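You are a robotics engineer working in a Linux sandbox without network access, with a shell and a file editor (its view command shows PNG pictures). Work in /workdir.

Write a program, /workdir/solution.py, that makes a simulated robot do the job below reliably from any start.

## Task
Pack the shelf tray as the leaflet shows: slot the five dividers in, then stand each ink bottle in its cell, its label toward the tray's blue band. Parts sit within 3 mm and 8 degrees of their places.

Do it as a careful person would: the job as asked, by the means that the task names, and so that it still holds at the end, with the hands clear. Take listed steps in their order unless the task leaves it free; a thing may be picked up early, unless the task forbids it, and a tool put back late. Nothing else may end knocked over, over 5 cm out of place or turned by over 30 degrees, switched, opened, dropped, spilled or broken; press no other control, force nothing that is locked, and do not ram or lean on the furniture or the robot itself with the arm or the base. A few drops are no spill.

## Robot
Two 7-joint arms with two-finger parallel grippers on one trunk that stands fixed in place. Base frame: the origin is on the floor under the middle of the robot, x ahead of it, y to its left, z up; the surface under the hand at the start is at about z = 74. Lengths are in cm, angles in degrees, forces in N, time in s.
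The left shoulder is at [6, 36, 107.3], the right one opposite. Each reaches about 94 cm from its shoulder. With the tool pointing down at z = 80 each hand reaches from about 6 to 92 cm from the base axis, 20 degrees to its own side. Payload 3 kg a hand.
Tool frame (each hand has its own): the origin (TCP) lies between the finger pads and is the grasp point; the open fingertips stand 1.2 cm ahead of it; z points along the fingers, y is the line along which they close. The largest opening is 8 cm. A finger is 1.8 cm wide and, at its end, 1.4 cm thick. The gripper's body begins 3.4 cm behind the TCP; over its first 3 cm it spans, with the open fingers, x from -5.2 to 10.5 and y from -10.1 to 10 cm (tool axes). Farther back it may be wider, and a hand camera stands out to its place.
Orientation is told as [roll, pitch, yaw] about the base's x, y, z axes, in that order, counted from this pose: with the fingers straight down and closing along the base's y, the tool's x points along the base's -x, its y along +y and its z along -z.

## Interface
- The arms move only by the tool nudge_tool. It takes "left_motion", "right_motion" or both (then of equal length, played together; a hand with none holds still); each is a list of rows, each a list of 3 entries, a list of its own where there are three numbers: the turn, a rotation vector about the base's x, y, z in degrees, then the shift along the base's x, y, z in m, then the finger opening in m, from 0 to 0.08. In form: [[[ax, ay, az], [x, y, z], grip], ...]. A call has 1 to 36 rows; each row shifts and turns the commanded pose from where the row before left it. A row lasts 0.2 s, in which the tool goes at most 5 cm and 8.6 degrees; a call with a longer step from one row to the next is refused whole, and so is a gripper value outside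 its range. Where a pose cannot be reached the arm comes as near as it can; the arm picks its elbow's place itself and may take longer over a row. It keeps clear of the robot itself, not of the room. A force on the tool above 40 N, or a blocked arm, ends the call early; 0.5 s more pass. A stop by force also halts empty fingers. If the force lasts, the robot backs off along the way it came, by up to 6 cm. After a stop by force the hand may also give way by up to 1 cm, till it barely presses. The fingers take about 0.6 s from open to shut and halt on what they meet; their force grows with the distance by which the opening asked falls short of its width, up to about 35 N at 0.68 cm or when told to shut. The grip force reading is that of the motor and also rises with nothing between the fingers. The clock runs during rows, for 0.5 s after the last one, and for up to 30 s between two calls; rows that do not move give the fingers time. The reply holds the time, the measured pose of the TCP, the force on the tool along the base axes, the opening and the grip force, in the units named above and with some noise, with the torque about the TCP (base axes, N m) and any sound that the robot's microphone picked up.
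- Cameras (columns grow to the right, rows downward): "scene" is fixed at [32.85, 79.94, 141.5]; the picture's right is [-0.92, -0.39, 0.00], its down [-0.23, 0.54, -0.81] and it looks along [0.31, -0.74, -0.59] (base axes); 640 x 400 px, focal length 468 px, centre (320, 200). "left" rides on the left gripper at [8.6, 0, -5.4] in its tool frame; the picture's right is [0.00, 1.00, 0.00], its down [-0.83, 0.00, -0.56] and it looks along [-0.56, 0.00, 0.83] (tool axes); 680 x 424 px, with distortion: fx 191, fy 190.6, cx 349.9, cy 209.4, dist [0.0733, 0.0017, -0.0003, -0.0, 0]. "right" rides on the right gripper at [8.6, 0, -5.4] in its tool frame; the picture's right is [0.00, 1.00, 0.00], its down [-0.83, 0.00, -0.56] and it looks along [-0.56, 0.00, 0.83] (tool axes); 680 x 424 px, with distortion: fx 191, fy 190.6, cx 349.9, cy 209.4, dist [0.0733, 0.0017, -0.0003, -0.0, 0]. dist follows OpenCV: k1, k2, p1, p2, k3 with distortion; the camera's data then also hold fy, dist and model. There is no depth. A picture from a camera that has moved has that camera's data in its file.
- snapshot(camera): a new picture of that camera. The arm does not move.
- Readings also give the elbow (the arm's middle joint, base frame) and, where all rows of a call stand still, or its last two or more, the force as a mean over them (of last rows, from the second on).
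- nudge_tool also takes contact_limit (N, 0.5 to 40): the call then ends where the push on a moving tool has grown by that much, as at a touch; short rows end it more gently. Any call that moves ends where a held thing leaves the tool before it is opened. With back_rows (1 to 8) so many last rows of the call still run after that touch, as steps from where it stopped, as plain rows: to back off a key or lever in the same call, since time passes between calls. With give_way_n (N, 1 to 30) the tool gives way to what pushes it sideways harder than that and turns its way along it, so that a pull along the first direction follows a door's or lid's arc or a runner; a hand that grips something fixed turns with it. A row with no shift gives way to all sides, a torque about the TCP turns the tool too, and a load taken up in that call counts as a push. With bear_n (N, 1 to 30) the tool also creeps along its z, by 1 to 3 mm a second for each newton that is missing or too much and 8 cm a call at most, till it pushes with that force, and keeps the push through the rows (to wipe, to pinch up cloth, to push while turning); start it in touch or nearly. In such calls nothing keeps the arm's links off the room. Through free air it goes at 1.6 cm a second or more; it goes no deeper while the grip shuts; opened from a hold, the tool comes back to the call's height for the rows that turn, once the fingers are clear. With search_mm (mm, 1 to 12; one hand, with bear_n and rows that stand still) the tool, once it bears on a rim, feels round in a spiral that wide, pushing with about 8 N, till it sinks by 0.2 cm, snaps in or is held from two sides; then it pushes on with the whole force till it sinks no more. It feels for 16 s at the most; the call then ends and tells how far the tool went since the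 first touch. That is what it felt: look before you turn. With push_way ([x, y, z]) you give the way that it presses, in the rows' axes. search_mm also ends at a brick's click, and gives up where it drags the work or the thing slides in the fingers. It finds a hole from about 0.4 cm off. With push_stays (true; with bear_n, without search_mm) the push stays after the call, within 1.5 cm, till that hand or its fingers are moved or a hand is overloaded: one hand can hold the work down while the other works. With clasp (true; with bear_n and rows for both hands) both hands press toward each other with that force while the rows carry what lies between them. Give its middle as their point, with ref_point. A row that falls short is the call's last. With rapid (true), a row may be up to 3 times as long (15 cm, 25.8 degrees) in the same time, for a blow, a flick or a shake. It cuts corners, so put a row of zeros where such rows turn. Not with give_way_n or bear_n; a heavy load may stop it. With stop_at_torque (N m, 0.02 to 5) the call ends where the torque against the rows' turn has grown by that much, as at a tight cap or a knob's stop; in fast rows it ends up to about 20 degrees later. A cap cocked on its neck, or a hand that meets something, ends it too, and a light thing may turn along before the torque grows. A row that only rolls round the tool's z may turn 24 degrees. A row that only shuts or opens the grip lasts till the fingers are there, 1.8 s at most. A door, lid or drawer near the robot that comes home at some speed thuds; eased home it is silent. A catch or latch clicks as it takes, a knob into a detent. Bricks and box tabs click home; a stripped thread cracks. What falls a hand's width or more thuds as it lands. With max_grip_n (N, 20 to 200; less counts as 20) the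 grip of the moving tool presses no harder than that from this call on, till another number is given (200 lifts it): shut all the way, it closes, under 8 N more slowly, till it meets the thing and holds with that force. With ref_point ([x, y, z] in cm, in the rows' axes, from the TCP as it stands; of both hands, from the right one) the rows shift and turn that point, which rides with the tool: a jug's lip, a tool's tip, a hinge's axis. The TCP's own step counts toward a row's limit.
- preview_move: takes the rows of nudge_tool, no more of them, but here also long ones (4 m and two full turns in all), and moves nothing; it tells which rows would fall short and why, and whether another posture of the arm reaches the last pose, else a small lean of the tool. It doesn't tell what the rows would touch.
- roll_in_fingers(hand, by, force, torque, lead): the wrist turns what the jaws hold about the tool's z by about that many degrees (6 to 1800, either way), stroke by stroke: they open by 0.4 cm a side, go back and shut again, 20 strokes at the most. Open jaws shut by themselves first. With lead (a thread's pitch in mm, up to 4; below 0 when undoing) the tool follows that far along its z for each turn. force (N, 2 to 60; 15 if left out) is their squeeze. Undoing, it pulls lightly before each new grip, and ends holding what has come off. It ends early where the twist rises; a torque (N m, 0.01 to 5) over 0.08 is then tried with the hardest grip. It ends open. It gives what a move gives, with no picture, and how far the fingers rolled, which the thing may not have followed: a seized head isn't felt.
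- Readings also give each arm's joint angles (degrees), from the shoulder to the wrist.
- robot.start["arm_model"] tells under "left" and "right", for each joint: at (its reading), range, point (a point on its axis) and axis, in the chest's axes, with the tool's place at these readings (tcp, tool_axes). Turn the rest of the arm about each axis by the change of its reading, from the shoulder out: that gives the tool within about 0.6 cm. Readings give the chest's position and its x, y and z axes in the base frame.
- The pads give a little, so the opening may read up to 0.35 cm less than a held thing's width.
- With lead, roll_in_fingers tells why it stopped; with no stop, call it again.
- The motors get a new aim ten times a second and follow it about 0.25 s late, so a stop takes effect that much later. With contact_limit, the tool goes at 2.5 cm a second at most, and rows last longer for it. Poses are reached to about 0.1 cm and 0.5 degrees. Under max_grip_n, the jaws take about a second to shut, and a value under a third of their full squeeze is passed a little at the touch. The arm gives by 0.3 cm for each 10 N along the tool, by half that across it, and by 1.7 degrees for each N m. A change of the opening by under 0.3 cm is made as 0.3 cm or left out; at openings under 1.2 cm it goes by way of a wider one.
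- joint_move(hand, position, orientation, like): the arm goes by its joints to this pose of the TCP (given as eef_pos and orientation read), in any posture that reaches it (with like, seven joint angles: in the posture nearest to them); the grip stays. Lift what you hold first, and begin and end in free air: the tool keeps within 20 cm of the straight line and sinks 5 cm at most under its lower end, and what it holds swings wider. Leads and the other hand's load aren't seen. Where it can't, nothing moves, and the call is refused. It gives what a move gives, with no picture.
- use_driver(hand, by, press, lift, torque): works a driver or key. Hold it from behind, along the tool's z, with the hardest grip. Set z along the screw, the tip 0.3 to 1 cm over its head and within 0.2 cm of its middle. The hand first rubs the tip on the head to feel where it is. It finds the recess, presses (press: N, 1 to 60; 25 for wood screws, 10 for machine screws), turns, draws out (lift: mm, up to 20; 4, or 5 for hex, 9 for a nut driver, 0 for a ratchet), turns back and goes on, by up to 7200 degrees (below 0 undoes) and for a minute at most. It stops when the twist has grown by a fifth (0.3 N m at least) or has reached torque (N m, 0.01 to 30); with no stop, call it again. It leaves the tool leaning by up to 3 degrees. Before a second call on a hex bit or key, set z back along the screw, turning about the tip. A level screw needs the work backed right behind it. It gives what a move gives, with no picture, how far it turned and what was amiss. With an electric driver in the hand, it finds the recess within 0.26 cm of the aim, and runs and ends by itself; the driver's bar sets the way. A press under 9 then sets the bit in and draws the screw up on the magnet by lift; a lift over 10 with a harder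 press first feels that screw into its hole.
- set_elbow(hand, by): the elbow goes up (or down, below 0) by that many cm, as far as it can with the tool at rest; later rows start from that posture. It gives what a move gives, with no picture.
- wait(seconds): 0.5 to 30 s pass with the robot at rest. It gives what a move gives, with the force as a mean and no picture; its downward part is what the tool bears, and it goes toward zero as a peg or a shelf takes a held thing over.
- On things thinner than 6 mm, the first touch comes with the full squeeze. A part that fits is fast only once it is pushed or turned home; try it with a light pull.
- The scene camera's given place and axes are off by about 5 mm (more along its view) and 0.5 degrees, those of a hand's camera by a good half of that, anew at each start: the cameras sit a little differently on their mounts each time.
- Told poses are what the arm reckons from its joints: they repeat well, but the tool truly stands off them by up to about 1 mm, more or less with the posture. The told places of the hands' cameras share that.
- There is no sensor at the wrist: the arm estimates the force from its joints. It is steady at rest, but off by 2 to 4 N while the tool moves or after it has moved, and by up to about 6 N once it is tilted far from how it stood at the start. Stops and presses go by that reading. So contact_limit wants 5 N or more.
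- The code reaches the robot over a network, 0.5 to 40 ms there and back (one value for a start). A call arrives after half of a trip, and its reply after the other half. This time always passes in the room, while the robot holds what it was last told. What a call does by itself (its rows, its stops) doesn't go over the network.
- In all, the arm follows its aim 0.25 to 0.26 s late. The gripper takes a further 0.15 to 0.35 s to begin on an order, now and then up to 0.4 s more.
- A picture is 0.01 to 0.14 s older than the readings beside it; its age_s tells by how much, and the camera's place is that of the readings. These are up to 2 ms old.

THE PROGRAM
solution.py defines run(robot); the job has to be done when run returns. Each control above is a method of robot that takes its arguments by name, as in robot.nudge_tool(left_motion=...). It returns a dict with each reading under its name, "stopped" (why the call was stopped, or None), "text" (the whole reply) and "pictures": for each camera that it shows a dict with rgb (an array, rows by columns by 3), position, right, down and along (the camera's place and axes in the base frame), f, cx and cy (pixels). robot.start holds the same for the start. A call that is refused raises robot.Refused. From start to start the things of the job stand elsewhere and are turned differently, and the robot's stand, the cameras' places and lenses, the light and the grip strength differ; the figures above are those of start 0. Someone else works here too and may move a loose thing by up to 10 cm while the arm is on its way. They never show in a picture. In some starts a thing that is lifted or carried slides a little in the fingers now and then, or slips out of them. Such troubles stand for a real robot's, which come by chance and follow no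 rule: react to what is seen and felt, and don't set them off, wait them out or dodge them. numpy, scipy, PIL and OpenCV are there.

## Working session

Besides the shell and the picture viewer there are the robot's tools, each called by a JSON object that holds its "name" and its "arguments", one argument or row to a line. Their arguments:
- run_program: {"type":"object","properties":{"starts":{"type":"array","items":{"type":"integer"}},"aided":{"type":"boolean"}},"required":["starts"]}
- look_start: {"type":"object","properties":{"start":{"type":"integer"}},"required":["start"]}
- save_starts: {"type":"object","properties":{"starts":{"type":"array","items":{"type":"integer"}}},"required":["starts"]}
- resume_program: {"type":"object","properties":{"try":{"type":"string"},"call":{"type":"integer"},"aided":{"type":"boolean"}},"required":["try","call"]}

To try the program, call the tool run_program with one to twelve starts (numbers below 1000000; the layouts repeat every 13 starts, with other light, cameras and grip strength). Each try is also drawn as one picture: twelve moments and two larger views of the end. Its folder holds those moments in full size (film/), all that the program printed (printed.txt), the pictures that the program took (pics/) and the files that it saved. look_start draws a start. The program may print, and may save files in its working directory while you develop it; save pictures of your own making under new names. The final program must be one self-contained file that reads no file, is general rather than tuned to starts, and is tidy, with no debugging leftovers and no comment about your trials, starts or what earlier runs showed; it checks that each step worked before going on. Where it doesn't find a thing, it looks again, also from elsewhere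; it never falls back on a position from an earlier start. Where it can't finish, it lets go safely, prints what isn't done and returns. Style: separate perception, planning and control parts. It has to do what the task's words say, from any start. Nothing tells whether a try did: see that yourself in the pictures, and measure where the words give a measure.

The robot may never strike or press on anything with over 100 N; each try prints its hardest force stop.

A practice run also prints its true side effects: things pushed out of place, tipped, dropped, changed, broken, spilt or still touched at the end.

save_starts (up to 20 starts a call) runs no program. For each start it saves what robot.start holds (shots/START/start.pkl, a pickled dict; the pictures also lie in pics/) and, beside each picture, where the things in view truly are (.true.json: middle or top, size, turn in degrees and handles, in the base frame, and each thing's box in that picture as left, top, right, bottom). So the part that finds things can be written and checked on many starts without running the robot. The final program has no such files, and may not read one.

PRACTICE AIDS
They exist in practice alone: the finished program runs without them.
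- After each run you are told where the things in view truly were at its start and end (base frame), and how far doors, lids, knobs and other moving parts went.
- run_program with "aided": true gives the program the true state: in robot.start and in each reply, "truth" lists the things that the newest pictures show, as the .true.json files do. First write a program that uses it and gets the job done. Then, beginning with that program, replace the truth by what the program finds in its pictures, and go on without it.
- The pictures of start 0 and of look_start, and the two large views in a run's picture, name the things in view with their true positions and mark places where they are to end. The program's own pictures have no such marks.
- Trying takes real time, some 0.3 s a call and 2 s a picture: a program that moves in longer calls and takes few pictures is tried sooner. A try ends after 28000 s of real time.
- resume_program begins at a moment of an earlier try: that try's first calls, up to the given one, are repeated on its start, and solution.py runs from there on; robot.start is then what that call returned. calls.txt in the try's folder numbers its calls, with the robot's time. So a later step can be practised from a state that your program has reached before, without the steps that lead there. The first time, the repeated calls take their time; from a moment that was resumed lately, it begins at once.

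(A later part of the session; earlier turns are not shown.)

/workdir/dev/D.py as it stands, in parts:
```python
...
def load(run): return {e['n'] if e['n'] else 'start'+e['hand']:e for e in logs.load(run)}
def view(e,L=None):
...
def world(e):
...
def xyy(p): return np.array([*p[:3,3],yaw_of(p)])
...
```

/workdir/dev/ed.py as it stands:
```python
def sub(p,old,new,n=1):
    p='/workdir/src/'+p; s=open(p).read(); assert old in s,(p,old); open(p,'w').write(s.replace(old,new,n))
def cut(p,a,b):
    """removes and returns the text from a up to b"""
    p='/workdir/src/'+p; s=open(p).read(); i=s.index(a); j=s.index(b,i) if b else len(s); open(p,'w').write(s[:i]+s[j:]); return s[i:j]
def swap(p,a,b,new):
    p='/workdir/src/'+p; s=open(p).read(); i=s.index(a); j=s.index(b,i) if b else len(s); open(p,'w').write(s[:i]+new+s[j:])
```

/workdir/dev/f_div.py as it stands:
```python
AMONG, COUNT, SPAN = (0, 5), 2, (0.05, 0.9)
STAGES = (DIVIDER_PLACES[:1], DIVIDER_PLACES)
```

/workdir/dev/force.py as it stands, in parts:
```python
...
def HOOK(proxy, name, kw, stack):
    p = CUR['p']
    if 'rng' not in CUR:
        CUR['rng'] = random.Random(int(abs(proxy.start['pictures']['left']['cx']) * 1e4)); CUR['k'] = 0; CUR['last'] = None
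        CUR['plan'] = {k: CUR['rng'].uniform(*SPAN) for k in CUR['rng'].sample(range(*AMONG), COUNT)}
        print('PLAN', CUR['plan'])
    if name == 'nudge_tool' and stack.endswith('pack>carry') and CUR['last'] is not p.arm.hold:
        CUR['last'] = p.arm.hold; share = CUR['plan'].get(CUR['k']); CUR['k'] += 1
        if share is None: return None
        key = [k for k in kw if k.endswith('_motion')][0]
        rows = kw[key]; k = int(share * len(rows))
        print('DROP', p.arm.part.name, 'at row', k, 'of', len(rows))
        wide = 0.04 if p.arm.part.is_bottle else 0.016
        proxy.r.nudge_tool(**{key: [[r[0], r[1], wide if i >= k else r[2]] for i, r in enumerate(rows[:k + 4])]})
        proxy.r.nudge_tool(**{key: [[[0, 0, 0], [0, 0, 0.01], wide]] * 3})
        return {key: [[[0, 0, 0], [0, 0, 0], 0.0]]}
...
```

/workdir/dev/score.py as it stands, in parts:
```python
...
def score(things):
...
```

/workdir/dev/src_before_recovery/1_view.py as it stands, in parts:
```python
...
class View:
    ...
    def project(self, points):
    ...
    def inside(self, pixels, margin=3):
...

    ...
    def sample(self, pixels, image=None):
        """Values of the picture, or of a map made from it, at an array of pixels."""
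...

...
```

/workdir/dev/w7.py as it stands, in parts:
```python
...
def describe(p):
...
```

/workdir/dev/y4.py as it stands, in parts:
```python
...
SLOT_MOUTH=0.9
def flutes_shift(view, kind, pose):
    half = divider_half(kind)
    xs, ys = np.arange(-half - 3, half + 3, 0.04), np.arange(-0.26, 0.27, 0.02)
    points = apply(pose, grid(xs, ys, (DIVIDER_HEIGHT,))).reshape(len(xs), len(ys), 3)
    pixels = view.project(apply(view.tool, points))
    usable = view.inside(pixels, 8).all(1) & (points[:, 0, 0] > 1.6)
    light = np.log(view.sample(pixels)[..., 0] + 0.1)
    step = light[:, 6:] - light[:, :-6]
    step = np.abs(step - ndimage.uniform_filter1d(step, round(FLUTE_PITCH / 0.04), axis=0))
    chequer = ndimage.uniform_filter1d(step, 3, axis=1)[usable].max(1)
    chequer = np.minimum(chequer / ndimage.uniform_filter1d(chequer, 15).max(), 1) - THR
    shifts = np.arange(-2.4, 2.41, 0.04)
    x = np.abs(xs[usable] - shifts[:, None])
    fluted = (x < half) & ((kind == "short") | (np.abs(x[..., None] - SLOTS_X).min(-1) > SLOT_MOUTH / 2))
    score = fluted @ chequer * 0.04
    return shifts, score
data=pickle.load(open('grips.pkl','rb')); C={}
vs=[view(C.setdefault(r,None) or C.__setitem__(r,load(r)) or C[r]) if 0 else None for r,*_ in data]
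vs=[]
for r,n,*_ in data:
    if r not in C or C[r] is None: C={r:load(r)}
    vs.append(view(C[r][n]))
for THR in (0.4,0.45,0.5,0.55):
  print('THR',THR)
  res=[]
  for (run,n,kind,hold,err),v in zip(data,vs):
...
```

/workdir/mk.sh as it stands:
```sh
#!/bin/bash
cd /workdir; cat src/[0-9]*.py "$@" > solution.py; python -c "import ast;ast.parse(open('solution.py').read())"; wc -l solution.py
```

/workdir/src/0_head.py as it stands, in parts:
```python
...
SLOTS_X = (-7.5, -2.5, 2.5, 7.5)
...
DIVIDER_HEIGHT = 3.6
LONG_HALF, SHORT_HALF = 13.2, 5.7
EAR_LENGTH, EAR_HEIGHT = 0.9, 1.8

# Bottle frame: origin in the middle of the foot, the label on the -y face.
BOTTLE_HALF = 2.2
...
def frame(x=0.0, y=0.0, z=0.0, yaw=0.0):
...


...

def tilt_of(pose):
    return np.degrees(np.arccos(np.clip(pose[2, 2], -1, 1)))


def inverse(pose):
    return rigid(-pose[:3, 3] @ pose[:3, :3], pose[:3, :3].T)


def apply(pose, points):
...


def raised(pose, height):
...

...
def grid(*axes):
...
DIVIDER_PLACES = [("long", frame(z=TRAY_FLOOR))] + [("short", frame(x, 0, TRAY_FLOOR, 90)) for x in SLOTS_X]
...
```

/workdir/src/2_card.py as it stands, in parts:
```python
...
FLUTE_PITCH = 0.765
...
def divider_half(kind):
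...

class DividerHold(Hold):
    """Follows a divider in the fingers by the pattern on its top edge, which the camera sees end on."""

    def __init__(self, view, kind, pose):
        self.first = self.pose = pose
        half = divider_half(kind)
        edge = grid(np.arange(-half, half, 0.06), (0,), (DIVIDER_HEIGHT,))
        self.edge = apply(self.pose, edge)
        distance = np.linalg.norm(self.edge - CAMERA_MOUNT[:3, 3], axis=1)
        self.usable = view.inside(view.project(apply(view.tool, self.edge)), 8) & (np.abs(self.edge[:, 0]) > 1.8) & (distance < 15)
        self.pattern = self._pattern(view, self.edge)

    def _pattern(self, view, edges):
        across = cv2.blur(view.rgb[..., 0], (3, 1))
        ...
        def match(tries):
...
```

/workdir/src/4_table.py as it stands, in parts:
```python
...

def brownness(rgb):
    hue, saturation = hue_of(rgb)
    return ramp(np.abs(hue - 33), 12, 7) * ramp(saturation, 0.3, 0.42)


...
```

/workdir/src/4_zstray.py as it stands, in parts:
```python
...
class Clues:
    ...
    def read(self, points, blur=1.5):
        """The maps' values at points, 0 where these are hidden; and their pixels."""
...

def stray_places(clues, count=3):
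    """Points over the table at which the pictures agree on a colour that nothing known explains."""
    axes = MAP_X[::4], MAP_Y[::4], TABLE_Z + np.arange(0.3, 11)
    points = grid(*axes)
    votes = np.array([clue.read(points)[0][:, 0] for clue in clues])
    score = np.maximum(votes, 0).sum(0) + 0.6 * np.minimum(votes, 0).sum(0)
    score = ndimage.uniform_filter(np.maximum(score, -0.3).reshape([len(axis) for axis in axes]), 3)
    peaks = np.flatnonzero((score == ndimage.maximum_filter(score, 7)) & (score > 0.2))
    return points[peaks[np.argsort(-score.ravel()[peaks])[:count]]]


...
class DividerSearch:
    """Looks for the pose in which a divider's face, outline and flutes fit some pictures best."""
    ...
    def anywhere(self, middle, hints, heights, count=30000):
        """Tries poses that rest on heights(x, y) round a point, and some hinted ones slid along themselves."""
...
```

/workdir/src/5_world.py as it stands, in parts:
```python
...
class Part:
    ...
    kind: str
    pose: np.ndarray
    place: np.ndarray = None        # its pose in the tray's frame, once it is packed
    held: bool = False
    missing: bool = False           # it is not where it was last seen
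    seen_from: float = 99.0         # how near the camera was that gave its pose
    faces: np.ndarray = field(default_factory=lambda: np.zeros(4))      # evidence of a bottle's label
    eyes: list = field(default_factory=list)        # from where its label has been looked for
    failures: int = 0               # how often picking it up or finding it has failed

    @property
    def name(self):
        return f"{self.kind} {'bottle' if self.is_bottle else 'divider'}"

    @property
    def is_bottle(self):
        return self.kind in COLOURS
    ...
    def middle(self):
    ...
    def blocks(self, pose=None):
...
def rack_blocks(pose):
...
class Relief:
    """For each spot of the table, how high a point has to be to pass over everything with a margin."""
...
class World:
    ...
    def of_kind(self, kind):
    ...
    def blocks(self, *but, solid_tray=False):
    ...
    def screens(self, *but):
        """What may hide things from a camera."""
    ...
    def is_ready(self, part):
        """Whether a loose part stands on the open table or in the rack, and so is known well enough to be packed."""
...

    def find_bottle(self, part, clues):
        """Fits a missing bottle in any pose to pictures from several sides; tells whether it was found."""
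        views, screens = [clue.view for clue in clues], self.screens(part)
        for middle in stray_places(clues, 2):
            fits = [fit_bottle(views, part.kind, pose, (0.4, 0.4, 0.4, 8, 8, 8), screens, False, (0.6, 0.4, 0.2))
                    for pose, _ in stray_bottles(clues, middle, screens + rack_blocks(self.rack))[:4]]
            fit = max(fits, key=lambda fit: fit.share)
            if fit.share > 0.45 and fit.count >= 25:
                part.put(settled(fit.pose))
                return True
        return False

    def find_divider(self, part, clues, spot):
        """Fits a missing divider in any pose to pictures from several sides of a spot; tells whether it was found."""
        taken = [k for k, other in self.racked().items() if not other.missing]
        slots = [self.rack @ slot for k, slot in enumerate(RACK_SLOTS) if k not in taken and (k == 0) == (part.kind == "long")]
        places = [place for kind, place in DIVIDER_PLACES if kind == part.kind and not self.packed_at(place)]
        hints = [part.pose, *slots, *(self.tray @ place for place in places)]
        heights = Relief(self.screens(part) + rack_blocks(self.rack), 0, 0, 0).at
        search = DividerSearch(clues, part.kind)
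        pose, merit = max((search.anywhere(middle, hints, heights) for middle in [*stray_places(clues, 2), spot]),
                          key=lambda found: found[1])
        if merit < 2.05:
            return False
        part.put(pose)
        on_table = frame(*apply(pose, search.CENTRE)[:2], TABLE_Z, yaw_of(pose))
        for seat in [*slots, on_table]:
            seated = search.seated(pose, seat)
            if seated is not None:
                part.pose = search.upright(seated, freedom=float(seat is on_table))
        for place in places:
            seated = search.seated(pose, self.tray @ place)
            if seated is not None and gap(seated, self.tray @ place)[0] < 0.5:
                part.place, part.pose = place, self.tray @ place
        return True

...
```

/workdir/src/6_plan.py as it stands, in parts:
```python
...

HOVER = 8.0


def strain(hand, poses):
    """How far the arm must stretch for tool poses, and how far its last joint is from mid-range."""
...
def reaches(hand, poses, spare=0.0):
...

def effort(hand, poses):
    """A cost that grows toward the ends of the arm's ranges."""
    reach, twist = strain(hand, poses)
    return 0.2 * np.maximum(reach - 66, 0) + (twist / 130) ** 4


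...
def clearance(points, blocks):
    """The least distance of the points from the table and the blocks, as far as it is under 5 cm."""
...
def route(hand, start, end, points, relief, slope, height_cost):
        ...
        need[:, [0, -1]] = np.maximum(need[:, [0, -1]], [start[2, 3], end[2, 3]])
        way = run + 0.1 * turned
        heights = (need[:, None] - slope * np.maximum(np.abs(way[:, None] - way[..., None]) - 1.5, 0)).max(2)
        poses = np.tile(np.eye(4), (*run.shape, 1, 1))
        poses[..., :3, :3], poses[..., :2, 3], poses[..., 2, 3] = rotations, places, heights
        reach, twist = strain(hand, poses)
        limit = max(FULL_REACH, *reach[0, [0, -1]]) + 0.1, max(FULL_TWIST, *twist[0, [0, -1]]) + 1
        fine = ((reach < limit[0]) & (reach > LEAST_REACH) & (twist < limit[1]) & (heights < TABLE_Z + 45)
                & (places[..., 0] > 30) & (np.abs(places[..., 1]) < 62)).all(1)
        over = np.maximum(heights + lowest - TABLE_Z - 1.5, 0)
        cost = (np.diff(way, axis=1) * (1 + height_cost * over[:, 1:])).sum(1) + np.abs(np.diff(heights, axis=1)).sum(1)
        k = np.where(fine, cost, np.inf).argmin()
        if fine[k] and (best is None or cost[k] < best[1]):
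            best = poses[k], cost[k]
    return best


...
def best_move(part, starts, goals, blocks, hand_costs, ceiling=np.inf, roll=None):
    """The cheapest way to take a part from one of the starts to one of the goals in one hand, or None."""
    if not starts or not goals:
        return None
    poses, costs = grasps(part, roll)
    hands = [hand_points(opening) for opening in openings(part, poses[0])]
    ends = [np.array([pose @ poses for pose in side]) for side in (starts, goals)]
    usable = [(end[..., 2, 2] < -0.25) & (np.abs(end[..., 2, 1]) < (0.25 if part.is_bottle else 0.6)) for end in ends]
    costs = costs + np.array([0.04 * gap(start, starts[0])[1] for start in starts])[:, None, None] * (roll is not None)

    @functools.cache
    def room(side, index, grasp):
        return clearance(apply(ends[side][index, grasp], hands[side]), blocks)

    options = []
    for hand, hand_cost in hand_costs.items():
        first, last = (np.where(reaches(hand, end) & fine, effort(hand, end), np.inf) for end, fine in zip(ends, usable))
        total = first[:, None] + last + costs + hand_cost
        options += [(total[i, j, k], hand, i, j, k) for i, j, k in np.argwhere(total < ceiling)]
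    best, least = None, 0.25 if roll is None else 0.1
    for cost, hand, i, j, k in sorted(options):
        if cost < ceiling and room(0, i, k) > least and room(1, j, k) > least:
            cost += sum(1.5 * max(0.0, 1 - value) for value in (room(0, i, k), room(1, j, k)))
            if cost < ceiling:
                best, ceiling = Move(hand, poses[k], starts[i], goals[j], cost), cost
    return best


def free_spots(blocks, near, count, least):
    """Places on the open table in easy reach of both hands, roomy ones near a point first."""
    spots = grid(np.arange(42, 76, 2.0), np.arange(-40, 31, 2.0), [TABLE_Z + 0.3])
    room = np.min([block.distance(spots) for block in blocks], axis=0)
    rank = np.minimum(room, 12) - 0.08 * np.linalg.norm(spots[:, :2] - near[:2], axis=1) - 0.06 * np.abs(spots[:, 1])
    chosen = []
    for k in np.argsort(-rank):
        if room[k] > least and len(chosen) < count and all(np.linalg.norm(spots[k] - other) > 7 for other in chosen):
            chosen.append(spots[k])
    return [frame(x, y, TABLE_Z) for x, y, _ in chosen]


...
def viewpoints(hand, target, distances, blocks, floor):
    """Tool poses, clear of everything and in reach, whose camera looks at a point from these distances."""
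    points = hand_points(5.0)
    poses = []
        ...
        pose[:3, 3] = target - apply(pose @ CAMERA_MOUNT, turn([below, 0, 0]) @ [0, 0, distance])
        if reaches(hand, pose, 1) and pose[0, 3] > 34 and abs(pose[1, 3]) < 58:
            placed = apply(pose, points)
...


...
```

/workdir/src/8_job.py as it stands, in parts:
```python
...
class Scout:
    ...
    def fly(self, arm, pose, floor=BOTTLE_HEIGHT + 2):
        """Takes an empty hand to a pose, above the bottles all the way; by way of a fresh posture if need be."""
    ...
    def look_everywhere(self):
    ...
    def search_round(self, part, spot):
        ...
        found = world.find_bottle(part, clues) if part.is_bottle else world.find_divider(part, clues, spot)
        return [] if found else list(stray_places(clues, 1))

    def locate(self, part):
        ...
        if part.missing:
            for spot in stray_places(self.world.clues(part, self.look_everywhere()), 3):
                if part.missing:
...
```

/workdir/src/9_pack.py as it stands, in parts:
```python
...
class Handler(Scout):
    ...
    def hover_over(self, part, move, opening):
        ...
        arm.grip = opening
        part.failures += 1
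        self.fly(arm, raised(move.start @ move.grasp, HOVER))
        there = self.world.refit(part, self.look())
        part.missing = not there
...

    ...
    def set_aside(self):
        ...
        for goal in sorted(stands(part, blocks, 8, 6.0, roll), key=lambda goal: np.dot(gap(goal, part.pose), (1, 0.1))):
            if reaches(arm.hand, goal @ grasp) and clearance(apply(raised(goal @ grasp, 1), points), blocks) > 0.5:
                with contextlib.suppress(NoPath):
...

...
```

```bash
cd /workdir/dev; python - <<'E'
from ed import *
sub('2_card.py','''class DividerHold(Hold):
    """Follows a divider in the fingers by the pattern on its top edge, which the camera sees end on."""

    def __init__(self, view, kind, pose):
        self.first = self.pose = pose
''','''def flutes_shift(view, kind, pose):
    """How far along itself a held divider is from a pose in the tool's frame: its flutes stop at its ends and slots."""
    half, step = divider_half(kind), 0.04
    xs, ys = np.arange(-half - 3, half + 3, step), np.arange(-0.26, 0.27, 0.02)
    points = apply(pose, grid(xs, ys, (DIVIDER_HEIGHT,))).reshape(len(xs), len(ys), 3)
    pixels = view.project(apply(view.tool, points))
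    usable = view.inside(pixels, 8).all(1) & (points[:, 0, 0] > 1.6)
    light = np.log(view.sample(pixels)[..., 0] + 0.1)
    across = light[:, 6:] - light[:, :-6]
    across = np.abs(across - ndimage.uniform_filter1d(across, round(FLUTE_PITCH / step), axis=0))
    chequer = ndimage.uniform_filter1d(across, 3, axis=1)[usable].max(1)
    chequer = np.minimum(chequer / (ndimage.uniform_filter1d(chequer, 15).max() + 1e-9), 1) - 0.5
    shifts = np.arange(-2.4, 2.41, step)
    along = xs[usable] - shifts[:, None]
    in_slot = (kind == "long") & (np.abs(along[..., None] - SLOTS_X).min(-1) < SLOT_MOUTH / 2)
    return shifts[(((np.abs(along) < half) & ~in_slot) @ chequer - 0.1 * np.abs(shifts)).argmax()]


class DividerHold(Hold):
    """Follows a divider in the fingers by the pattern on its top edge, which the camera sees end on."""

    def __init__(self, view, kind, pose):
        shift = flutes_shift(view, kind, pose)
        self.first = self.pose = pose @ frame(shift * (abs(shift) > 0.42))
''')
sub('0_head.py','EAR_LENGTH, EAR_HEIGHT = 0.9, 1.8\n','EAR_LENGTH, EAR_HEIGHT = 0.9, 1.8\nSLOT_MOUTH = 0.9\n')
t=cut('0_head.py','def tilt_of(pose):','def inverse(pose)')
s=open('D.py').read(); open('D.py','w').write(s+t)
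sub('4_zstray.py','''    """Points over the table at which the pictures agree on a colour that nothing known explains."""''','''    """Points over the table at which the pictures agree on a small patch of colour that nothing known explains."""''')
sub('4_zstray.py','''    peaks = np.flatnonzero((score == ndimage.maximum_filter(score, 7)) & (score > 0.2))
''','''    score -= 1.5 * np.maximum(ndimage.maximum_filter(ndimage.grey_opening(score, (7, 7, 1)), 7), 0)
    peaks = np.flatnonzero(((score == ndimage.maximum_filter(score, 7)) & (score > 0.2)).ravel() & in_work_area(points))
''')
sub('4_table.py','''def brownness(rgb):''','''def in_work_area(points):
    return (points[..., 0] > 28) & (points[..., 0] < 100) & (np.abs(points[..., 1]) < 56)


def brownness(rgb):''')
sub('5_world.py','''        if merit < 2.05:
''','''        if merit < 2.05 or not in_work_area(apply(pose, search.CENTRE)):
''')
sub('5_world.py','''    failures: int = 0 ''','''    tried: list = field(default_factory=list)       # the tool poses in which a hand has gone for it
    failures: int = 0 ''')
sub('6_plan.py','''
    @functools.cache
    def room(side''','''    costs = costs + sum(4.0 * (np.abs(ends[0] - tool).max((2, 3)) < 0.5)[:, None] for tool in part.tried)

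    @functools.cache
    def room(side''')
sub('6_plan.py','''        first, last = (np.where(reaches(hand, end) & fine, effort(hand, end), np.inf) for end, fine in zip(ends, usable))
''','''        first, last = (np.where(fine & approachable(hand, end), effort(hand, end), np.inf) for end, fine in zip(ends, usable))
''')
sub('6_plan.py','''def effort(hand, poses):''','''def approachable(hand, poses):
    """Whether a hand can come down to poses from high above them, and stays well in front of the trunk."""
    return reaches(hand, poses) & reaches(hand, raised(poses, HOVER + 4)) & (poses[..., 0, 3] > NEAREST + 2)


def effort(hand, poses):''')
sub('6_plan.py','HOVER = 8.0\n','HOVER = 8.0         # how high over a grasp the hand stops for a look\nNEAREST = 30.0      # how near the trunk a hand may pass\n')
sub('6_plan.py','(places[..., 0] > 30)','(places[..., 0] > NEAREST)')
sub('6_plan.py','pose[0, 3] > 34 and','pose[0, 3] > NEAREST + 4 and')
sub('6_plan.py','np.arange(42, 76, 2.0), np.arange(-40, 31, 2.0)','np.arange(44, 76, 2.0), np.arange(-40, 31, 2.0)')
sub('9_pack.py','''        part.failures += 1
        self.fly(arm, raised(move.start @ move.grasp, HOVER))''','''        part.failures += 1
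        part.tried.append(move.start @ move.grasp)
        self.fly(arm, raised(move.start @ move.grasp, HOVER))''')
sub('9_pack.py','if reaches(arm.hand, goal @ grasp) and clearance(','if approachable(arm.hand, goal @ grasp) and clearance(')
E
python y2.py 014_start0 "[51,53,56,58]"; cat > y6.py <<'E'
from w7 import *
run=sys.argv[1]; ns=eval(sys.argv[2]); L=load(run)
e=L[ns[-1]]; w=world(e); part=[p for p in w.parts if p.missing][0]
vs=[view(L[n]) for n in ns]
clues=w.clues(part,vs)
print(stray_places(clues,5))
print([t for t in e['truth'] if part.kind in t['name']])
print(w.find_divider(part,clues,np.append(part.middle[:2],76.5)),describe(part.pose),w.is_ready(part))
E
python y6.py 014_start0 "[51,53,56,58]"; python y6.py 014_start0 "[70,72,74,76,79,81,83]"; python - <<'E'
from D import *
L=load('014_start2'); e=L[110]; w=world(L[111]); part=w.of_kind('long')[0]; print(xyy(part.pose)); part.missing=False
m=best_move(part,[part.pose],[w.tray@DIVIDER_PLACES[0][1]@frame(yaw=y) for y in (0,180)],w.blocks(part),{'left':0.6,'right':0})
t=m.start@m.grasp; print(m.hand,xyy(t),[strain(m.hand,raised(t,h)) for h in (0,8,12,20)])
E
```

```text
[[ 67.  -25.   84.3]
 [ 62.   19.   74.3]
 [ 64.    9.   74.3]
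 [ 63.    9.   74.3]
 [ 65.    9.   74.3]] [59.65  5.67 74.  ]
[{'name': 'long divider', 'centre': [63.6, 14.4, 75.8], 'size': [26.4, 0.3, 3.6], 'yaw': -84.0, 'tilt': 0, 'foot_top_z': [74.0, 77.6]}]
[ 67.  -25.   84.3] [ 67.74 -45.65  79.41] yaw -93.1 tilt 90 pitch -15 0.8593187291185248
[62.  19.  74.3] [63.64 14.19 75.72] yaw -83.7 tilt 1 pitch 0 2.4570036565420104
[64.   9.  74.3] [63.62 14.19 75.7 ] yaw -83.7 tilt 1 pitch 0 2.4362391508364385
[59.65  5.67 76.5 ] [63.74 13.58 75.8 ] yaw -83.9 tilt 1 pitch -0 2.434519822538579
[[ 67.  -25.   84.3]
 [ 62.   19.   74.3]
 [ 64.    9.   74.3]
 [ 63.    9.   74.3]
 [ 65.    9.   74.3]]
[{'name': 'long divider', 'centre': [63.6, 14.4, 75.8], 'size': [26.4, 0.3, 3.6], 'yaw': -84.0, 'tilt': 0, 'foot_top_z': [74.0, 77.6]}]
True [63.75 13.63 75.8 ] yaw -83.9 tilt 0 pitch 0 True
[[ 63.   25.   74.3]
 [ 58.  -53.   84.3]
 [ 40.  -53.   84.3]
 [ 86.  -49.   84.3]
 [ 53.  -48.   80.3]]
[{'name': 'long divider', 'centre': [63.6, 14.4, 75.8], 'size': [26.4, 0.3, 3.6], 'yaw': -84.0, 'tilt': 0, 'foot_top_z': [74.0, 77.6]}]
False [59.65  5.67 75.8 ] yaw -83.7 tilt 0 pitch 0 True
[ 41.34 -23.32  74.   -44.71]
left [ 37.79 -19.8   77.6  -44.71] [(np.float64(56.14935407108278), np.float64(60.61671904520534)), (np.float64(55.43239091541894), np.float64(60.61671904520534)), (np.float64(55.504503984810285), np.float64(60.61671904520534)), (np.float64(56.504424274562965), np.float64(60.61671904520534))]
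```

```bash
cd /workdir/dev; grep -n "stray_places" ../src/*.py; python - <<'E'
from ed import *
sub('4_zstray.py','def stray_places(clues, count=3):','def stray_places(clues, heights, count):')
sub('4_zstray.py','''    peaks = np.flatnonzero(((score == ndimage.maximum_filter(score, 7)) & (score > 0.2)).ravel() & in_work_area(points))
''','''    score *= (in_work_area(points) & (points[:, 2] < heights(*points[:, :2].T) + 3.5)).reshape(score.shape)
    peaks = np.flatnonzero((score == ndimage.maximum_filter(score, 7)) & (score > 0.2))
''')
sub('5_world.py','''    def find_bottle(self, part, clues):''','''    def heights(self, part, aside=0):
        """A function of x and y: how high the things reach on which a missing part may lie."""
        return Relief(self.screens(part) + rack_blocks(self.rack), 0, aside, 0).at

    def leads(self, part, clues, count):
        """The likeliest places of a missing part."""
        return list(stray_places(clues, self.heights(part, aside=2), count))

    def find_bottle(self, part, clues):''')
sub('5_world.py','for middle in stray_places(clues, 2):','for middle in self.leads(part, clues, 2):')
sub('5_world.py','''        heights = Relief(self.screens(part) + rack_blocks(self.rack), 0, 0, 0).at
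        search = DividerSearch(clues, part.kind)
        pose, merit = max((search.anywhere(middle, hints, heights) for middle in [*stray_places(clues, 2), spot]),''','''        search, heights = DividerSearch(clues, part.kind), self.heights(part)
        pose, merit = max((search.anywhere(middle, hints, heights) for middle in [*self.leads(part, clues, 2), spot]),''')
sub('8_job.py','return [] if found else list(stray_places(clues, 1))','return [] if found else world.leads(part, clues, 1)')
sub('8_job.py','for spot in stray_places(self.world.clues(part, self.look_everywhere()), 3):','for spot in self.world.leads(part, self.world.clues(part, self.look_everywhere()), 3):')
E
sed -i 's/print(stray_places(clues,5))/print(np.array(w.leads(part,clues,5)))/' y6.py;  python y6.py 014_start0 "[51,53,56,58]"; python y6.py 014_start0 "[70,72,74,76,79,81,83]"; (python w7.py "range(0,15)" c > a.log &  python w7.py "range(15,30)" d > b.log; wait; cat a.log b.log | cut -c1-150)
```

```text
../src/4_zstray.py:77:def stray_places(clues, count=3):
../src/5_world.py:243:        for middle in stray_places(clues, 2):
../src/5_world.py:260:        pose, merit = max((search.anywhere(middle, hints, heights) for middle in [*stray_places(clues, 2), spot]),
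../src/8_job.py:253:        return [] if found else list(stray_places(clues, 1))
../src/8_job.py:260:            for spot in stray_places(self.world.clues(part, self.look_everywhere()), 3):
[[ 62.   19.   74.3]
 [ 63.    9.   74.3]
 [ 64.    9.   74.3]
 [ 65.    9.   74.3]
 [ 70.  -26.   84.3]]
[{'name': 'long divider', 'centre': [63.6, 14.4, 75.8], 'size': [26.4, 0.3, 3.6], 'yaw': -84.0, 'tilt': 0, 'foot_top_z': [74.0, 77.6]}]
True [63.75 13.61 75.8 ] yaw -84.0 tilt 0 pitch 0 True
[[63.  25.  74.3]]
[{'name': 'long divider', 'centre': [63.6, 14.4, 75.8], 'size': [26.4, 0.3, 3.6], 'yaw': -84.0, 'tilt': 0, 'foot_top_z': [74.0, 77.6]}]
False [59.65  5.67 75.8 ] yaw -83.7 tilt 0 pitch 0 True
0 short True       packed 15s err [0.1 0.1 0. ] [58.42 11.69 76.2 ] yaw 7.2 tilt 0 pitch 0 | 7.0 1
1 short True        15s err [-0.05  0.04 -0.06] [58.85  8.67 78.06] yaw 6.9 tilt 1 pitch -0 | 7.0 0
2 short True        17s err [-0.01  0.05 -0.05] [60.7   3.45 78.15] yaw -171.3 tilt 91 pitch 0 | 8.0 90
3 short True        18s err [ 0.01  0.03 -0.13] [73.13 16.97 74.07] yaw 15.3 tilt 90 pitch 0 | 15.0 90
4 long True        17s err [ 0.06 -0.06 -0.06] [69.33 15.24 77.55] yaw 87.4 tilt 90 pitch -6 | -93.0 91
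5 short True ready  12s err [-0.08  0.09  0.  ] [66.74 37.29 76.6 ] yaw -22.8 tilt 0 pitch 0 | -23.0 0
6 short True        14s err [ 0.05 -0.02  0.1 ] [65.62 33.84 75.94] yaw -22.4 tilt 127 pitch 0 | -23.0 123
7 long True ready  10s err [ 0.23 -0.14  0.  ] [67.42 39.27 76.6 ] yaw -61.5 tilt 0 pitch 0 | -61.0 0
8 short True ready  13s err [-0.09  0.25  0.  ] [55.6  40.82 76.6 ] yaw 28.5 tilt 0 pitch 0 | 29.0 0
9 short True ready  16s err [-0.11  0.05  0.  ] [47.57 26.41 75.8 ] yaw -31.1 tilt 0 pitch 0 | -31.0 0
10 short True ready  15s err [-0.09  0.24  0.  ] [60.99 31.23 76.6 ] yaw 28.5 tilt 0 pitch 0 | 29.0 0
11 short True        15s err [-0.13  0.05 -0.18] [65.04 18.25 74.5 ] yaw 3.1 tilt 106 pitch -0 | 4.0 103
12 short True        14s err [-0.03  0.05 -0.04] [86.43 33.56 74.05] yaw -6.0 tilt 89 pitch -0 | -6.0 90
13 short True        12s err [-0.01 -0.08 -0.08] [78.16 27.24 75.41] yaw 166.6 tilt 95 pitch 12 | -13.0 93
14 short True        13s err [-0.08  0.06 -0.04] [70.88  4.94 78.04] yaw 1.0 tilt 1 pitch -0 | 1.0 1
15 short True ready  18s err [0.15 0.02 0.  ] [61.65 11.1  75.8 ] yaw -8.0 tilt 0 pitch 0 | -8.0 0
16 short True        16s err [-0.11  0.05  0.05] [54.58 11.94 78.15] yaw -174.4 tilt 90 pitch -1 | 6.0 90
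17 short True ready  21s err [-0.09 -0.03  0.  ] [62.02 35.65 75.8 ] yaw -163.5 tilt 0 pitch 0 | 17.0 0
18 long True        19s err [0.06 0.03 0.13] [52.24 15.42 75.67] yaw -17.4 tilt 15 pitch 0 | -17.0 19
19 short True        12s err [-0.06  0.05 -0.03] [43.97 14.22 77.83] yaw 67.7 tilt 33 pitch 25 | -112.0 34
20 short True        11s err [-0.05  0.05  0.14] [64.6  37.31 75.94] yaw -24.7 tilt 124 pitch 1 | -25.0 123
21 short True ready  9s err [0.07 0.02 0.  ] [51.65 44.14 76.6 ] yaw 31.3 tilt 0 pitch 0 | 31.0 0
22 short True ready  10s err [0.04 0.05 0.  ] [54.5  39.44 76.6 ] yaw 31.3 tilt 0 pitch 0 | 31.0 0
23 short True        15s err [ 0.14  0.07 -0.04] [59.37 20.53 74.03] yaw 11.1 tilt 90 pitch 0 | 12.0 90
24 short True        14s err [ 0.16 -0.04 -0.02] [61.04  0.42 78.01] yaw 7.2 tilt 1 pitch 0 | 8.0 0
25 long True        14s err [-0.72 -0.   -0.1 ] [66.07 20.61 78.39] yaw -100.8 tilt 8 pitch 8 | -101.0 8
26 short True        16s err [0.05 0.07 0.04] [57.33 14.47 76.14] yaw 34.1 tilt 73 pitch -21 | 34.0 75
27 short True        14s err [ 1.18  4.65 -3.38] [64.86 14.33 79.25] yaw 79.4 tilt 8 pitch -8 | -69.0 114
28 short True        14s err [-0.04  0.01 -0.02] [55.92 33.56 75.7 ] yaw -27.3 tilt 75 pitch 16 | -28.0 77
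29 short True ready  16s err [0.06 0.39 0.  ] [62.95 40.24 76.6 ] yaw -13.6 tilt 0 pitch 0 | -13.0 0
```

```bash
cd /workdir; sed -i "s|int(abs(proxy.start\['pictures'\]\['left'\]\['cx'\]) \* 1e4)|int(proxy.start['pictures']['left']['rgb'].sum())|" dev/force.py; sed -i 's/rows\[:k + 4\]/rows[:k + 3]/' dev/force.py; cat > dev/sc.py <<'E'
"""sc.py RUNPREFIX [div]: messages and a short verdict"""
import sys,glob,os,re,pickle; sys.path.insert(0,'/workdir/dev')
from score import *
for d in sorted(glob.glob(f'/workdir/runs/{sys.argv[1]}*')):
    print('==',os.path.basename(d),end=' ')
    L=[e for e in pickle.load(open(d+'/log.pkl','rb')) if e['truth']] if os.path.exists(d+'/log.pkl') else []
    if L:
        keep=lambda t: len(sys.argv)<3 or 'bottle' not in t['name']
        e=max(L[-8:],key=lambda e:(sum('holder' not in t['name'] and keep(t) for t in e['truth']),e['n']))
        print(score([t for t in e['truth'] if keep(t)])[:300],'calls',L[-1]['n'],end='')
    print(); n=0
    for l in open(d+'/printed.txt'):
        m=re.match(r' *(\d+) +[\d.]+ ',l)
        if m: n=m.group(1)
        elif l.strip(): print('    ',n,l.rstrip()[:110])
E
./mk.sh dev/tail.py dev/force.py dev/f_div.py
```

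```text
2692 solution.py
```

{"name": "run_program", "arguments": {
  "starts": [3,4,5,10],
  "aided": true
}}

```text
start 3: the program ran to its end; ended at 581 s after 280 calls; force stops 0; side effects: none; picture: runs/015_start3/film.png
truly, at the start (base frame, cm): shelf tray middle [75.8, 4.7, 76.0], turned -89.0 degrees; long divider middle [77.7, 37.3, 76.6], turned -117.0 degrees; short divider middle [72.6, 48.3, 76.6], turned -27.0 degrees; short divider middle [70.1, 43.4, 76.6], turned -27.0 degrees; short divider middle [67.6, 38.5, 76.6], turned -27.0 degrees; short divider middle [65.1, 33.6, 76.6], turned -27.0 degrees; red ink bottle middle [68.9, -36.8, 77.9], turned -27.0 degrees; red ink bottle middle [51.3, -7.6, 77.9], turned 131.0 degrees; orange ink bottle middle [87.4, 8.9, 77.9], turned -84.0 degrees; orange ink bottle middle [62.6, -13.8, 77.9], turned 27.0 degrees; green ink bottle middle [89.2, -15.0, 77.9], turned 61.0 degrees; green ink bottle middle [69.6, -28.8, 77.9], turned 56.0 degrees; blue ink bottle middle [55.7, -23.1, 77.9], turned 173.0 degrees; blue ink bottle middle [84.5, -37.8, 77.9], turned 62.0 degrees; purple ink bottle middle [60.3, 3.6, 77.9], turned 65.0 degrees; purple ink bottle middle [81.6, -25.4, 77.9], turned 65.0 degrees
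truly, at the end (base frame, cm): shelf tray middle [75.2, 5.0, 76.0], turned -89.0 degrees; long divider middle [75.1, 5.0, 76.2], turned -89.0 degrees; short divider middle [75.1, 12.5, 76.2], turned 1.0 degrees; short divider middle [75.1, 7.5, 76.2], turned 1.0 degrees; short divider middle [63.9, 31.4, 74.9], turned -30.0 degrees; short divider middle [75.1, 2.5, 76.2], turned 0.0 degrees; red ink bottle middle [68.9, -36.8, 77.9], turned -27.0 degrees; red ink bottle middle [51.3, -7.6, 77.9], turned 131.0 degrees; orange ink bottle middle [87.4, 8.9, 77.9], turned -84.0 degrees; orange ink bottle middle [62.6, -13.8, 77.9], turned 27.0 degrees; green ink bottle middle [89.2, -15.0, 77.9], turned 61.0 degrees; green ink bottle middle [69.6, -28.8, 77.9], turned 56.0 degrees; blue ink bottle middle [55.7, -23.1, 77.9], turned 173.0 degrees; blue ink bottle middle [84.5, -37.8, 77.9], turned 62.0 degrees; purple ink bottle middle [60.3, 3.6, 77.9], turned 65.0 degrees; purple ink bottle middle [81.6, -25.4, 77.9], turned 65.0 degrees

start 4: the program ran to its end; ended at 364 s after 186 calls; force stops 0; side effects: none; picture: runs/015_start4/film.png
truly, at the start (base frame, cm): shelf tray middle [55.5, 13.1, 76.0], turned 99.0 degrees; long divider middle [83.2, 49.0, 76.6], turned -61.0 degrees; short divider middle [71.3, 51.0, 76.6], turned 29.0 degrees; short divider middle [73.9, 46.2, 76.6], turned 29.0 degrees; short divider middle [76.6, 41.4, 76.6], turned 29.0 degrees; short divider middle [79.2, 36.6, 76.6], turned 29.0 degrees; red ink bottle middle [88.8, -14.5, 77.9], turned 160.0 degrees; red ink bottle middle [81.2, -5.7, 77.9], turned -3.0 degrees; orange ink bottle middle [73.7, 25.8, 77.9], turned 3.0 degrees; orange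 ink bottle middle [58.9, -15.2, 77.9], turned 97.0 degrees; green ink bottle middle [84.5, 20.7, 77.9], turned 145.0 degrees; green ink bottle middle [72.0, -19.7, 77.9], turned -171.0 degrees; blue ink bottle middle [77.1, 8.8, 77.9], turned -179.0 degrees; blue ink bottle middle [69.1, -30.8, 77.9], turned 63.0 degrees; purple ink bottle middle [81.3, -13.8, 77.9], turned 143.0 degrees; purple ink bottle middle [60.9, -7.1, 77.9], turned 72.0 degrees
truly, at the end (base frame, cm): shelf tray middle [55.2, 13.3, 76.0], turned 99.0 degrees; long divider middle [55.2, 13.3, 76.2], turned -81.0 degrees; short divider middle [54.0, 20.7, 76.2], turned 9.0 degrees; short divider middle [56.3, 5.9, 76.2], turned -171.0 degrees; short divider middle [55.6, 10.8, 76.2], turned 9.0 degrees; short divider middle [54.8, 15.7, 76.2], turned 9.0 degrees; red ink bottle middle [88.8, -14.5, 77.9], turned 160.0 degrees; red ink bottle middle [81.2, -5.7, 77.9], turned -3.0 degrees; orange ink bottle middle [73.7, 25.8, 77.9], turned 3.0 degrees; orange ink bottle middle [58.9, -15.2, 77.9], turned 97.0 degrees; green ink bottle middle [84.5, 20.7, 77.9], turned 145.0 degrees; green ink bottle middle [72.0, -19.7, 77.9], turned -171.0 degrees; blue ink bottle middle [77.1, 8.8, 77.9], turned -179.0 degrees; blue ink bottle middle [69.1, -30.8, 77.9], turned 63.0 degrees; purple ink bottle middle [81.3, -13.8, 77.9], turned 143.0 degrees; purple ink bottle middle [60.9, -7.1, 77.9], turned 72.0 degrees

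start 5: the program ran to its end; ended at 464 s after 224 calls; force stops 0; side effects: none; picture: runs/015_start5/film.png
truly, at the start (base frame, cm): shelf tray middle [75.0, -0.2, 76.0], turned -176.0 degrees; long divider middle [84.2, 31.1, 76.6], turned -100.0 degrees; short divider middle [76.2, 40.2, 76.6], turned -10.0 degrees; short divider middle [75.2, 34.8, 76.6], turned -10.0 degrees; short divider middle [74.2, 29.4, 76.6], turned -10.0 degrees; short divider middle [73.3, 24.0, 76.6], turned -10.0 degrees; red ink bottle middle [80.2, -35.3, 77.9], turned -89.0 degrees; red ink bottle middle [91.5, -28.5, 77.9], turned 138.0 degrees; orange ink bottle middle [75.7, -14.6, 77.9], turned -39.0 degrees; orange ink bottle middle [60.5, -11.8, 77.9], turned -90.0 degrees; green ink bottle middle [52.7, -16.6, 77.9], turned 95.0 degrees; green ink bottle middle [45.1, -23.8, 77.9], turned 61.0 degrees; blue ink bottle middle [54.6, -0.7, 77.9], turned -143.0 degrees; blue ink bottle middle [84.3, -45.2, 77.9], turned 139.0 degrees; purple ink bottle middle [81.2, -24.9, 77.9], turned -126.0 degrees; purple ink bottle middle [51.0, -38.5, 77.9], turned -1.0 degrees
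truly, at the end (base frame, cm): shelf tray middle [75.1, -0.3, 76.0], turned -176.0 degrees; long divider middle [75.2, -0.3, 76.2], turned 4.0 degrees; short divider middle [75.7, 38.4, 75.9], turned -10.0 degrees; short divider middle [77.7, -0.1, 76.2], turned -85.0 degrees; short divider middle [72.6, -0.5, 76.2], turned -86.0 degrees; short divider middle [82.6, 0.2, 76.2], turned -85.0 degrees; red ink bottle middle [80.2, -35.3, 77.9], turned -89.0 degrees; red ink bottle middle [91.5, -28.5, 77.9], turned 138.0 degrees; orange ink bottle middle [75.7, -14.6, 77.9], turned -39.0 degrees; orange ink bottle middle [60.5, -11.8, 77.9], turned -90.0 degrees; green ink bottle middle [52.7, -16.6, 77.9], turned 95.0 degrees; green ink bottle middle [45.1, -23.8, 77.9], turned 61.0 degrees; blue ink bottle middle [54.6, -0.7, 77.9], turned -143.0 degrees; blue ink bottle middle [84.3, -45.2, 77.9], turned 139.0 degrees; purple ink bottle middle [81.2, -24.9, 77.9], turned -126.0 degrees; purple ink bottle middle [51.0, -38.5, 77.9], turned -1.0 degrees

start 10: the program ran to its end; ended at 484 s after 229 calls; force stops 0; side effects: none; picture: runs/015_start10/film.png
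truly, at the start (base frame, cm): shelf tray middle [54.0, 7.8, 76.0], turned 70.0 degrees; long divider middle [82.4, 36.0, 76.6], turned -97.0 degrees; short divider middle [74.0, 44.6, 76.6], turned -7.0 degrees; short divider middle [73.3, 39.2, 76.6], turned -7.0 degrees; short divider middle [72.6, 33.7, 76.6], turned -7.0 degrees; short divider middle [71.8, 28.3, 76.6], turned -7.0 degrees; red ink bottle middle [52.8, -33.8, 77.9], turned -42.0 degrees; red ink bottle middle [65.5, -34.4, 77.9], turned -82.0 degrees; orange ink bottle middle [76.0, 5.6, 77.9], turned 93.0 degrees; orange ink bottle middle [83.6, -16.0, 77.9], turned -75.0 degrees; green ink bottle middle [50.2, -20.3, 77.9], turned 139.0 degrees; green ink bottle middle [66.8, -17.6, 77.9], turned 156.0 degrees; blue ink bottle middle [68.8, -8.0, 77.9], turned 88.0 degrees; blue ink bottle middle [78.1, -30.5, 77.9], turned 115.0 degrees; purple ink bottle middle [57.9, -10.0, 77.9], turned -96.0 degrees; purple ink bottle middle [74.8, -18.5, 77.9], turned -95.0 degrees
truly, at the end (base frame, cm): shelf tray middle [54.1, 8.0, 76.0], turned 70.0 degrees; long divider middle [54.1, 8.0, 76.2], turned -110.0 degrees; short divider middle [51.5, 1.0, 76.2], turned -20.0 degrees; short divider middle [56.7, 15.0, 76.2], turned -20.0 degrees; short divider middle [53.2, 5.6, 76.2], turned 160.0 degrees; short divider middle [54.9, 10.3, 76.2], turned -20.0 degrees; red ink bottle middle [52.8, -33.8, 77.9], turned -42.0 degrees; red ink bottle middle [65.5, -34.4, 77.9], turned -82.0 degrees; orange ink bottle middle [76.0, 5.6, 77.9], turned 93.0 degrees; orange ink bottle middle [83.6, -16.0, 77.9], turned -75.0 degrees; green ink bottle middle [50.2, -20.3, 77.9], turned 139.0 degrees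; green ink bottle middle [66.8, -17.6, 77.9], turned 156.0 degrees; blue ink bottle middle [68.8, -8.0, 77.9], turned 88.0 degrees; blue ink bottle middle [78.1, -30.5, 77.9], turned 115.0 degrees; purple ink bottle middle [57.9, -10.0, 77.9], turned -96.0 degrees; purple ink bottle middle [74.8, -18.5, 77.9], turned -95.0 degrees
```

```bash
cd /workdir; python dev/sc.py 015 div
```

```text
== 015_start10 5/15 worst 0.07 cm 0 deg ok calls 225
     0 PLAN {3: 0.8001397220415762, 2: 0.5915610391812428}
     93 DROP short divider at row 13 of 22
     94 Setback: the short divider slipped out of the fingers.
     113 DROP short divider at row 14 of 18
     114 Setback: the short divider slipped out of the fingers.
     225 Not done: the red bottle at [-10.0, 2.5] in the tray; the orange bottle at [-5.0, 2.5] in the tray; the green 
     225 cpu 109
== 015_start3 4/15 worst 21.99 cm 31 deg BAD [('short divider', [-26.59, -10.84], 74.9, 31.0, 90)] calls 276
     0 PLAN {4: 0.251938516233501, 2: 0.3959051741289699}
     69 DROP short divider at row 8 of 21
     70 Setback: the short divider slipped out of the fingers.
     133 DROP short divider at row 6 of 25
     134 Setback: the short divider slipped out of the fingers.
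     168 Setback: the fingers did not get the short divider.
     204 Setback: the short divider was not found.
     237 Going on without one place: no short part is in sight.
     255 Going on without one place: no short part is in sight.
     272 Going on without one place: no short part is in sight.
     276 Not done: the short divider at [7.5, 0.0] in the tray; the red bottle at [-10.0, 2.5] in the tray; the orange 
     276 cpu 130
== 015_start4 5/15 worst 0.07 cm 0 deg ok calls 182
     0 PLAN {1: 0.32489994179507264, 2: 0.718436738183263}
     63 DROP short divider at row 8 of 25
     64 Setback: the short divider slipped out of the fingers.
     82 DROP short divider at row 16 of 23
     83 Setback: the short divider slipped out of the fingers.
     182 Not done: the red bottle at [-10.0, 2.5] in the tray; the orange bottle at [-5.0, 2.5] in the tray; the green 
     182 cpu 69
== 015_start5 4/15 worst 38.57 cm 76 deg BAD [('short divider', [-3.3, -38.56], 75.9, 76.0, 121)] calls 220
     0 PLAN {0: 0.4336184505645457, 3: 0.14838066477561573}
     41 DROP long divider at row 11 of 26
     42 Setback: the long divider slipped out of the fingers.
     110 DROP short divider at row 3 of 24
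     111 Setback: the short divider slipped out of the fingers.
     135 Setback: the fingers can't get at the short divider.
     137 Setback: the fingers can't get at the short divider.
     139 Setback: the fingers can't get at the short divider.
     182 Going on without one place: no short part is in sight.
     199 Going on without one place: no short part is in sight.
     216 Going on without one place: no short part is in sight.
     220 Not done: the short divider at [7.5, 0.0] in the tray; the red bottle at [-10.0, 2.5] in the tray; the orange 
     220 cpu 107
```

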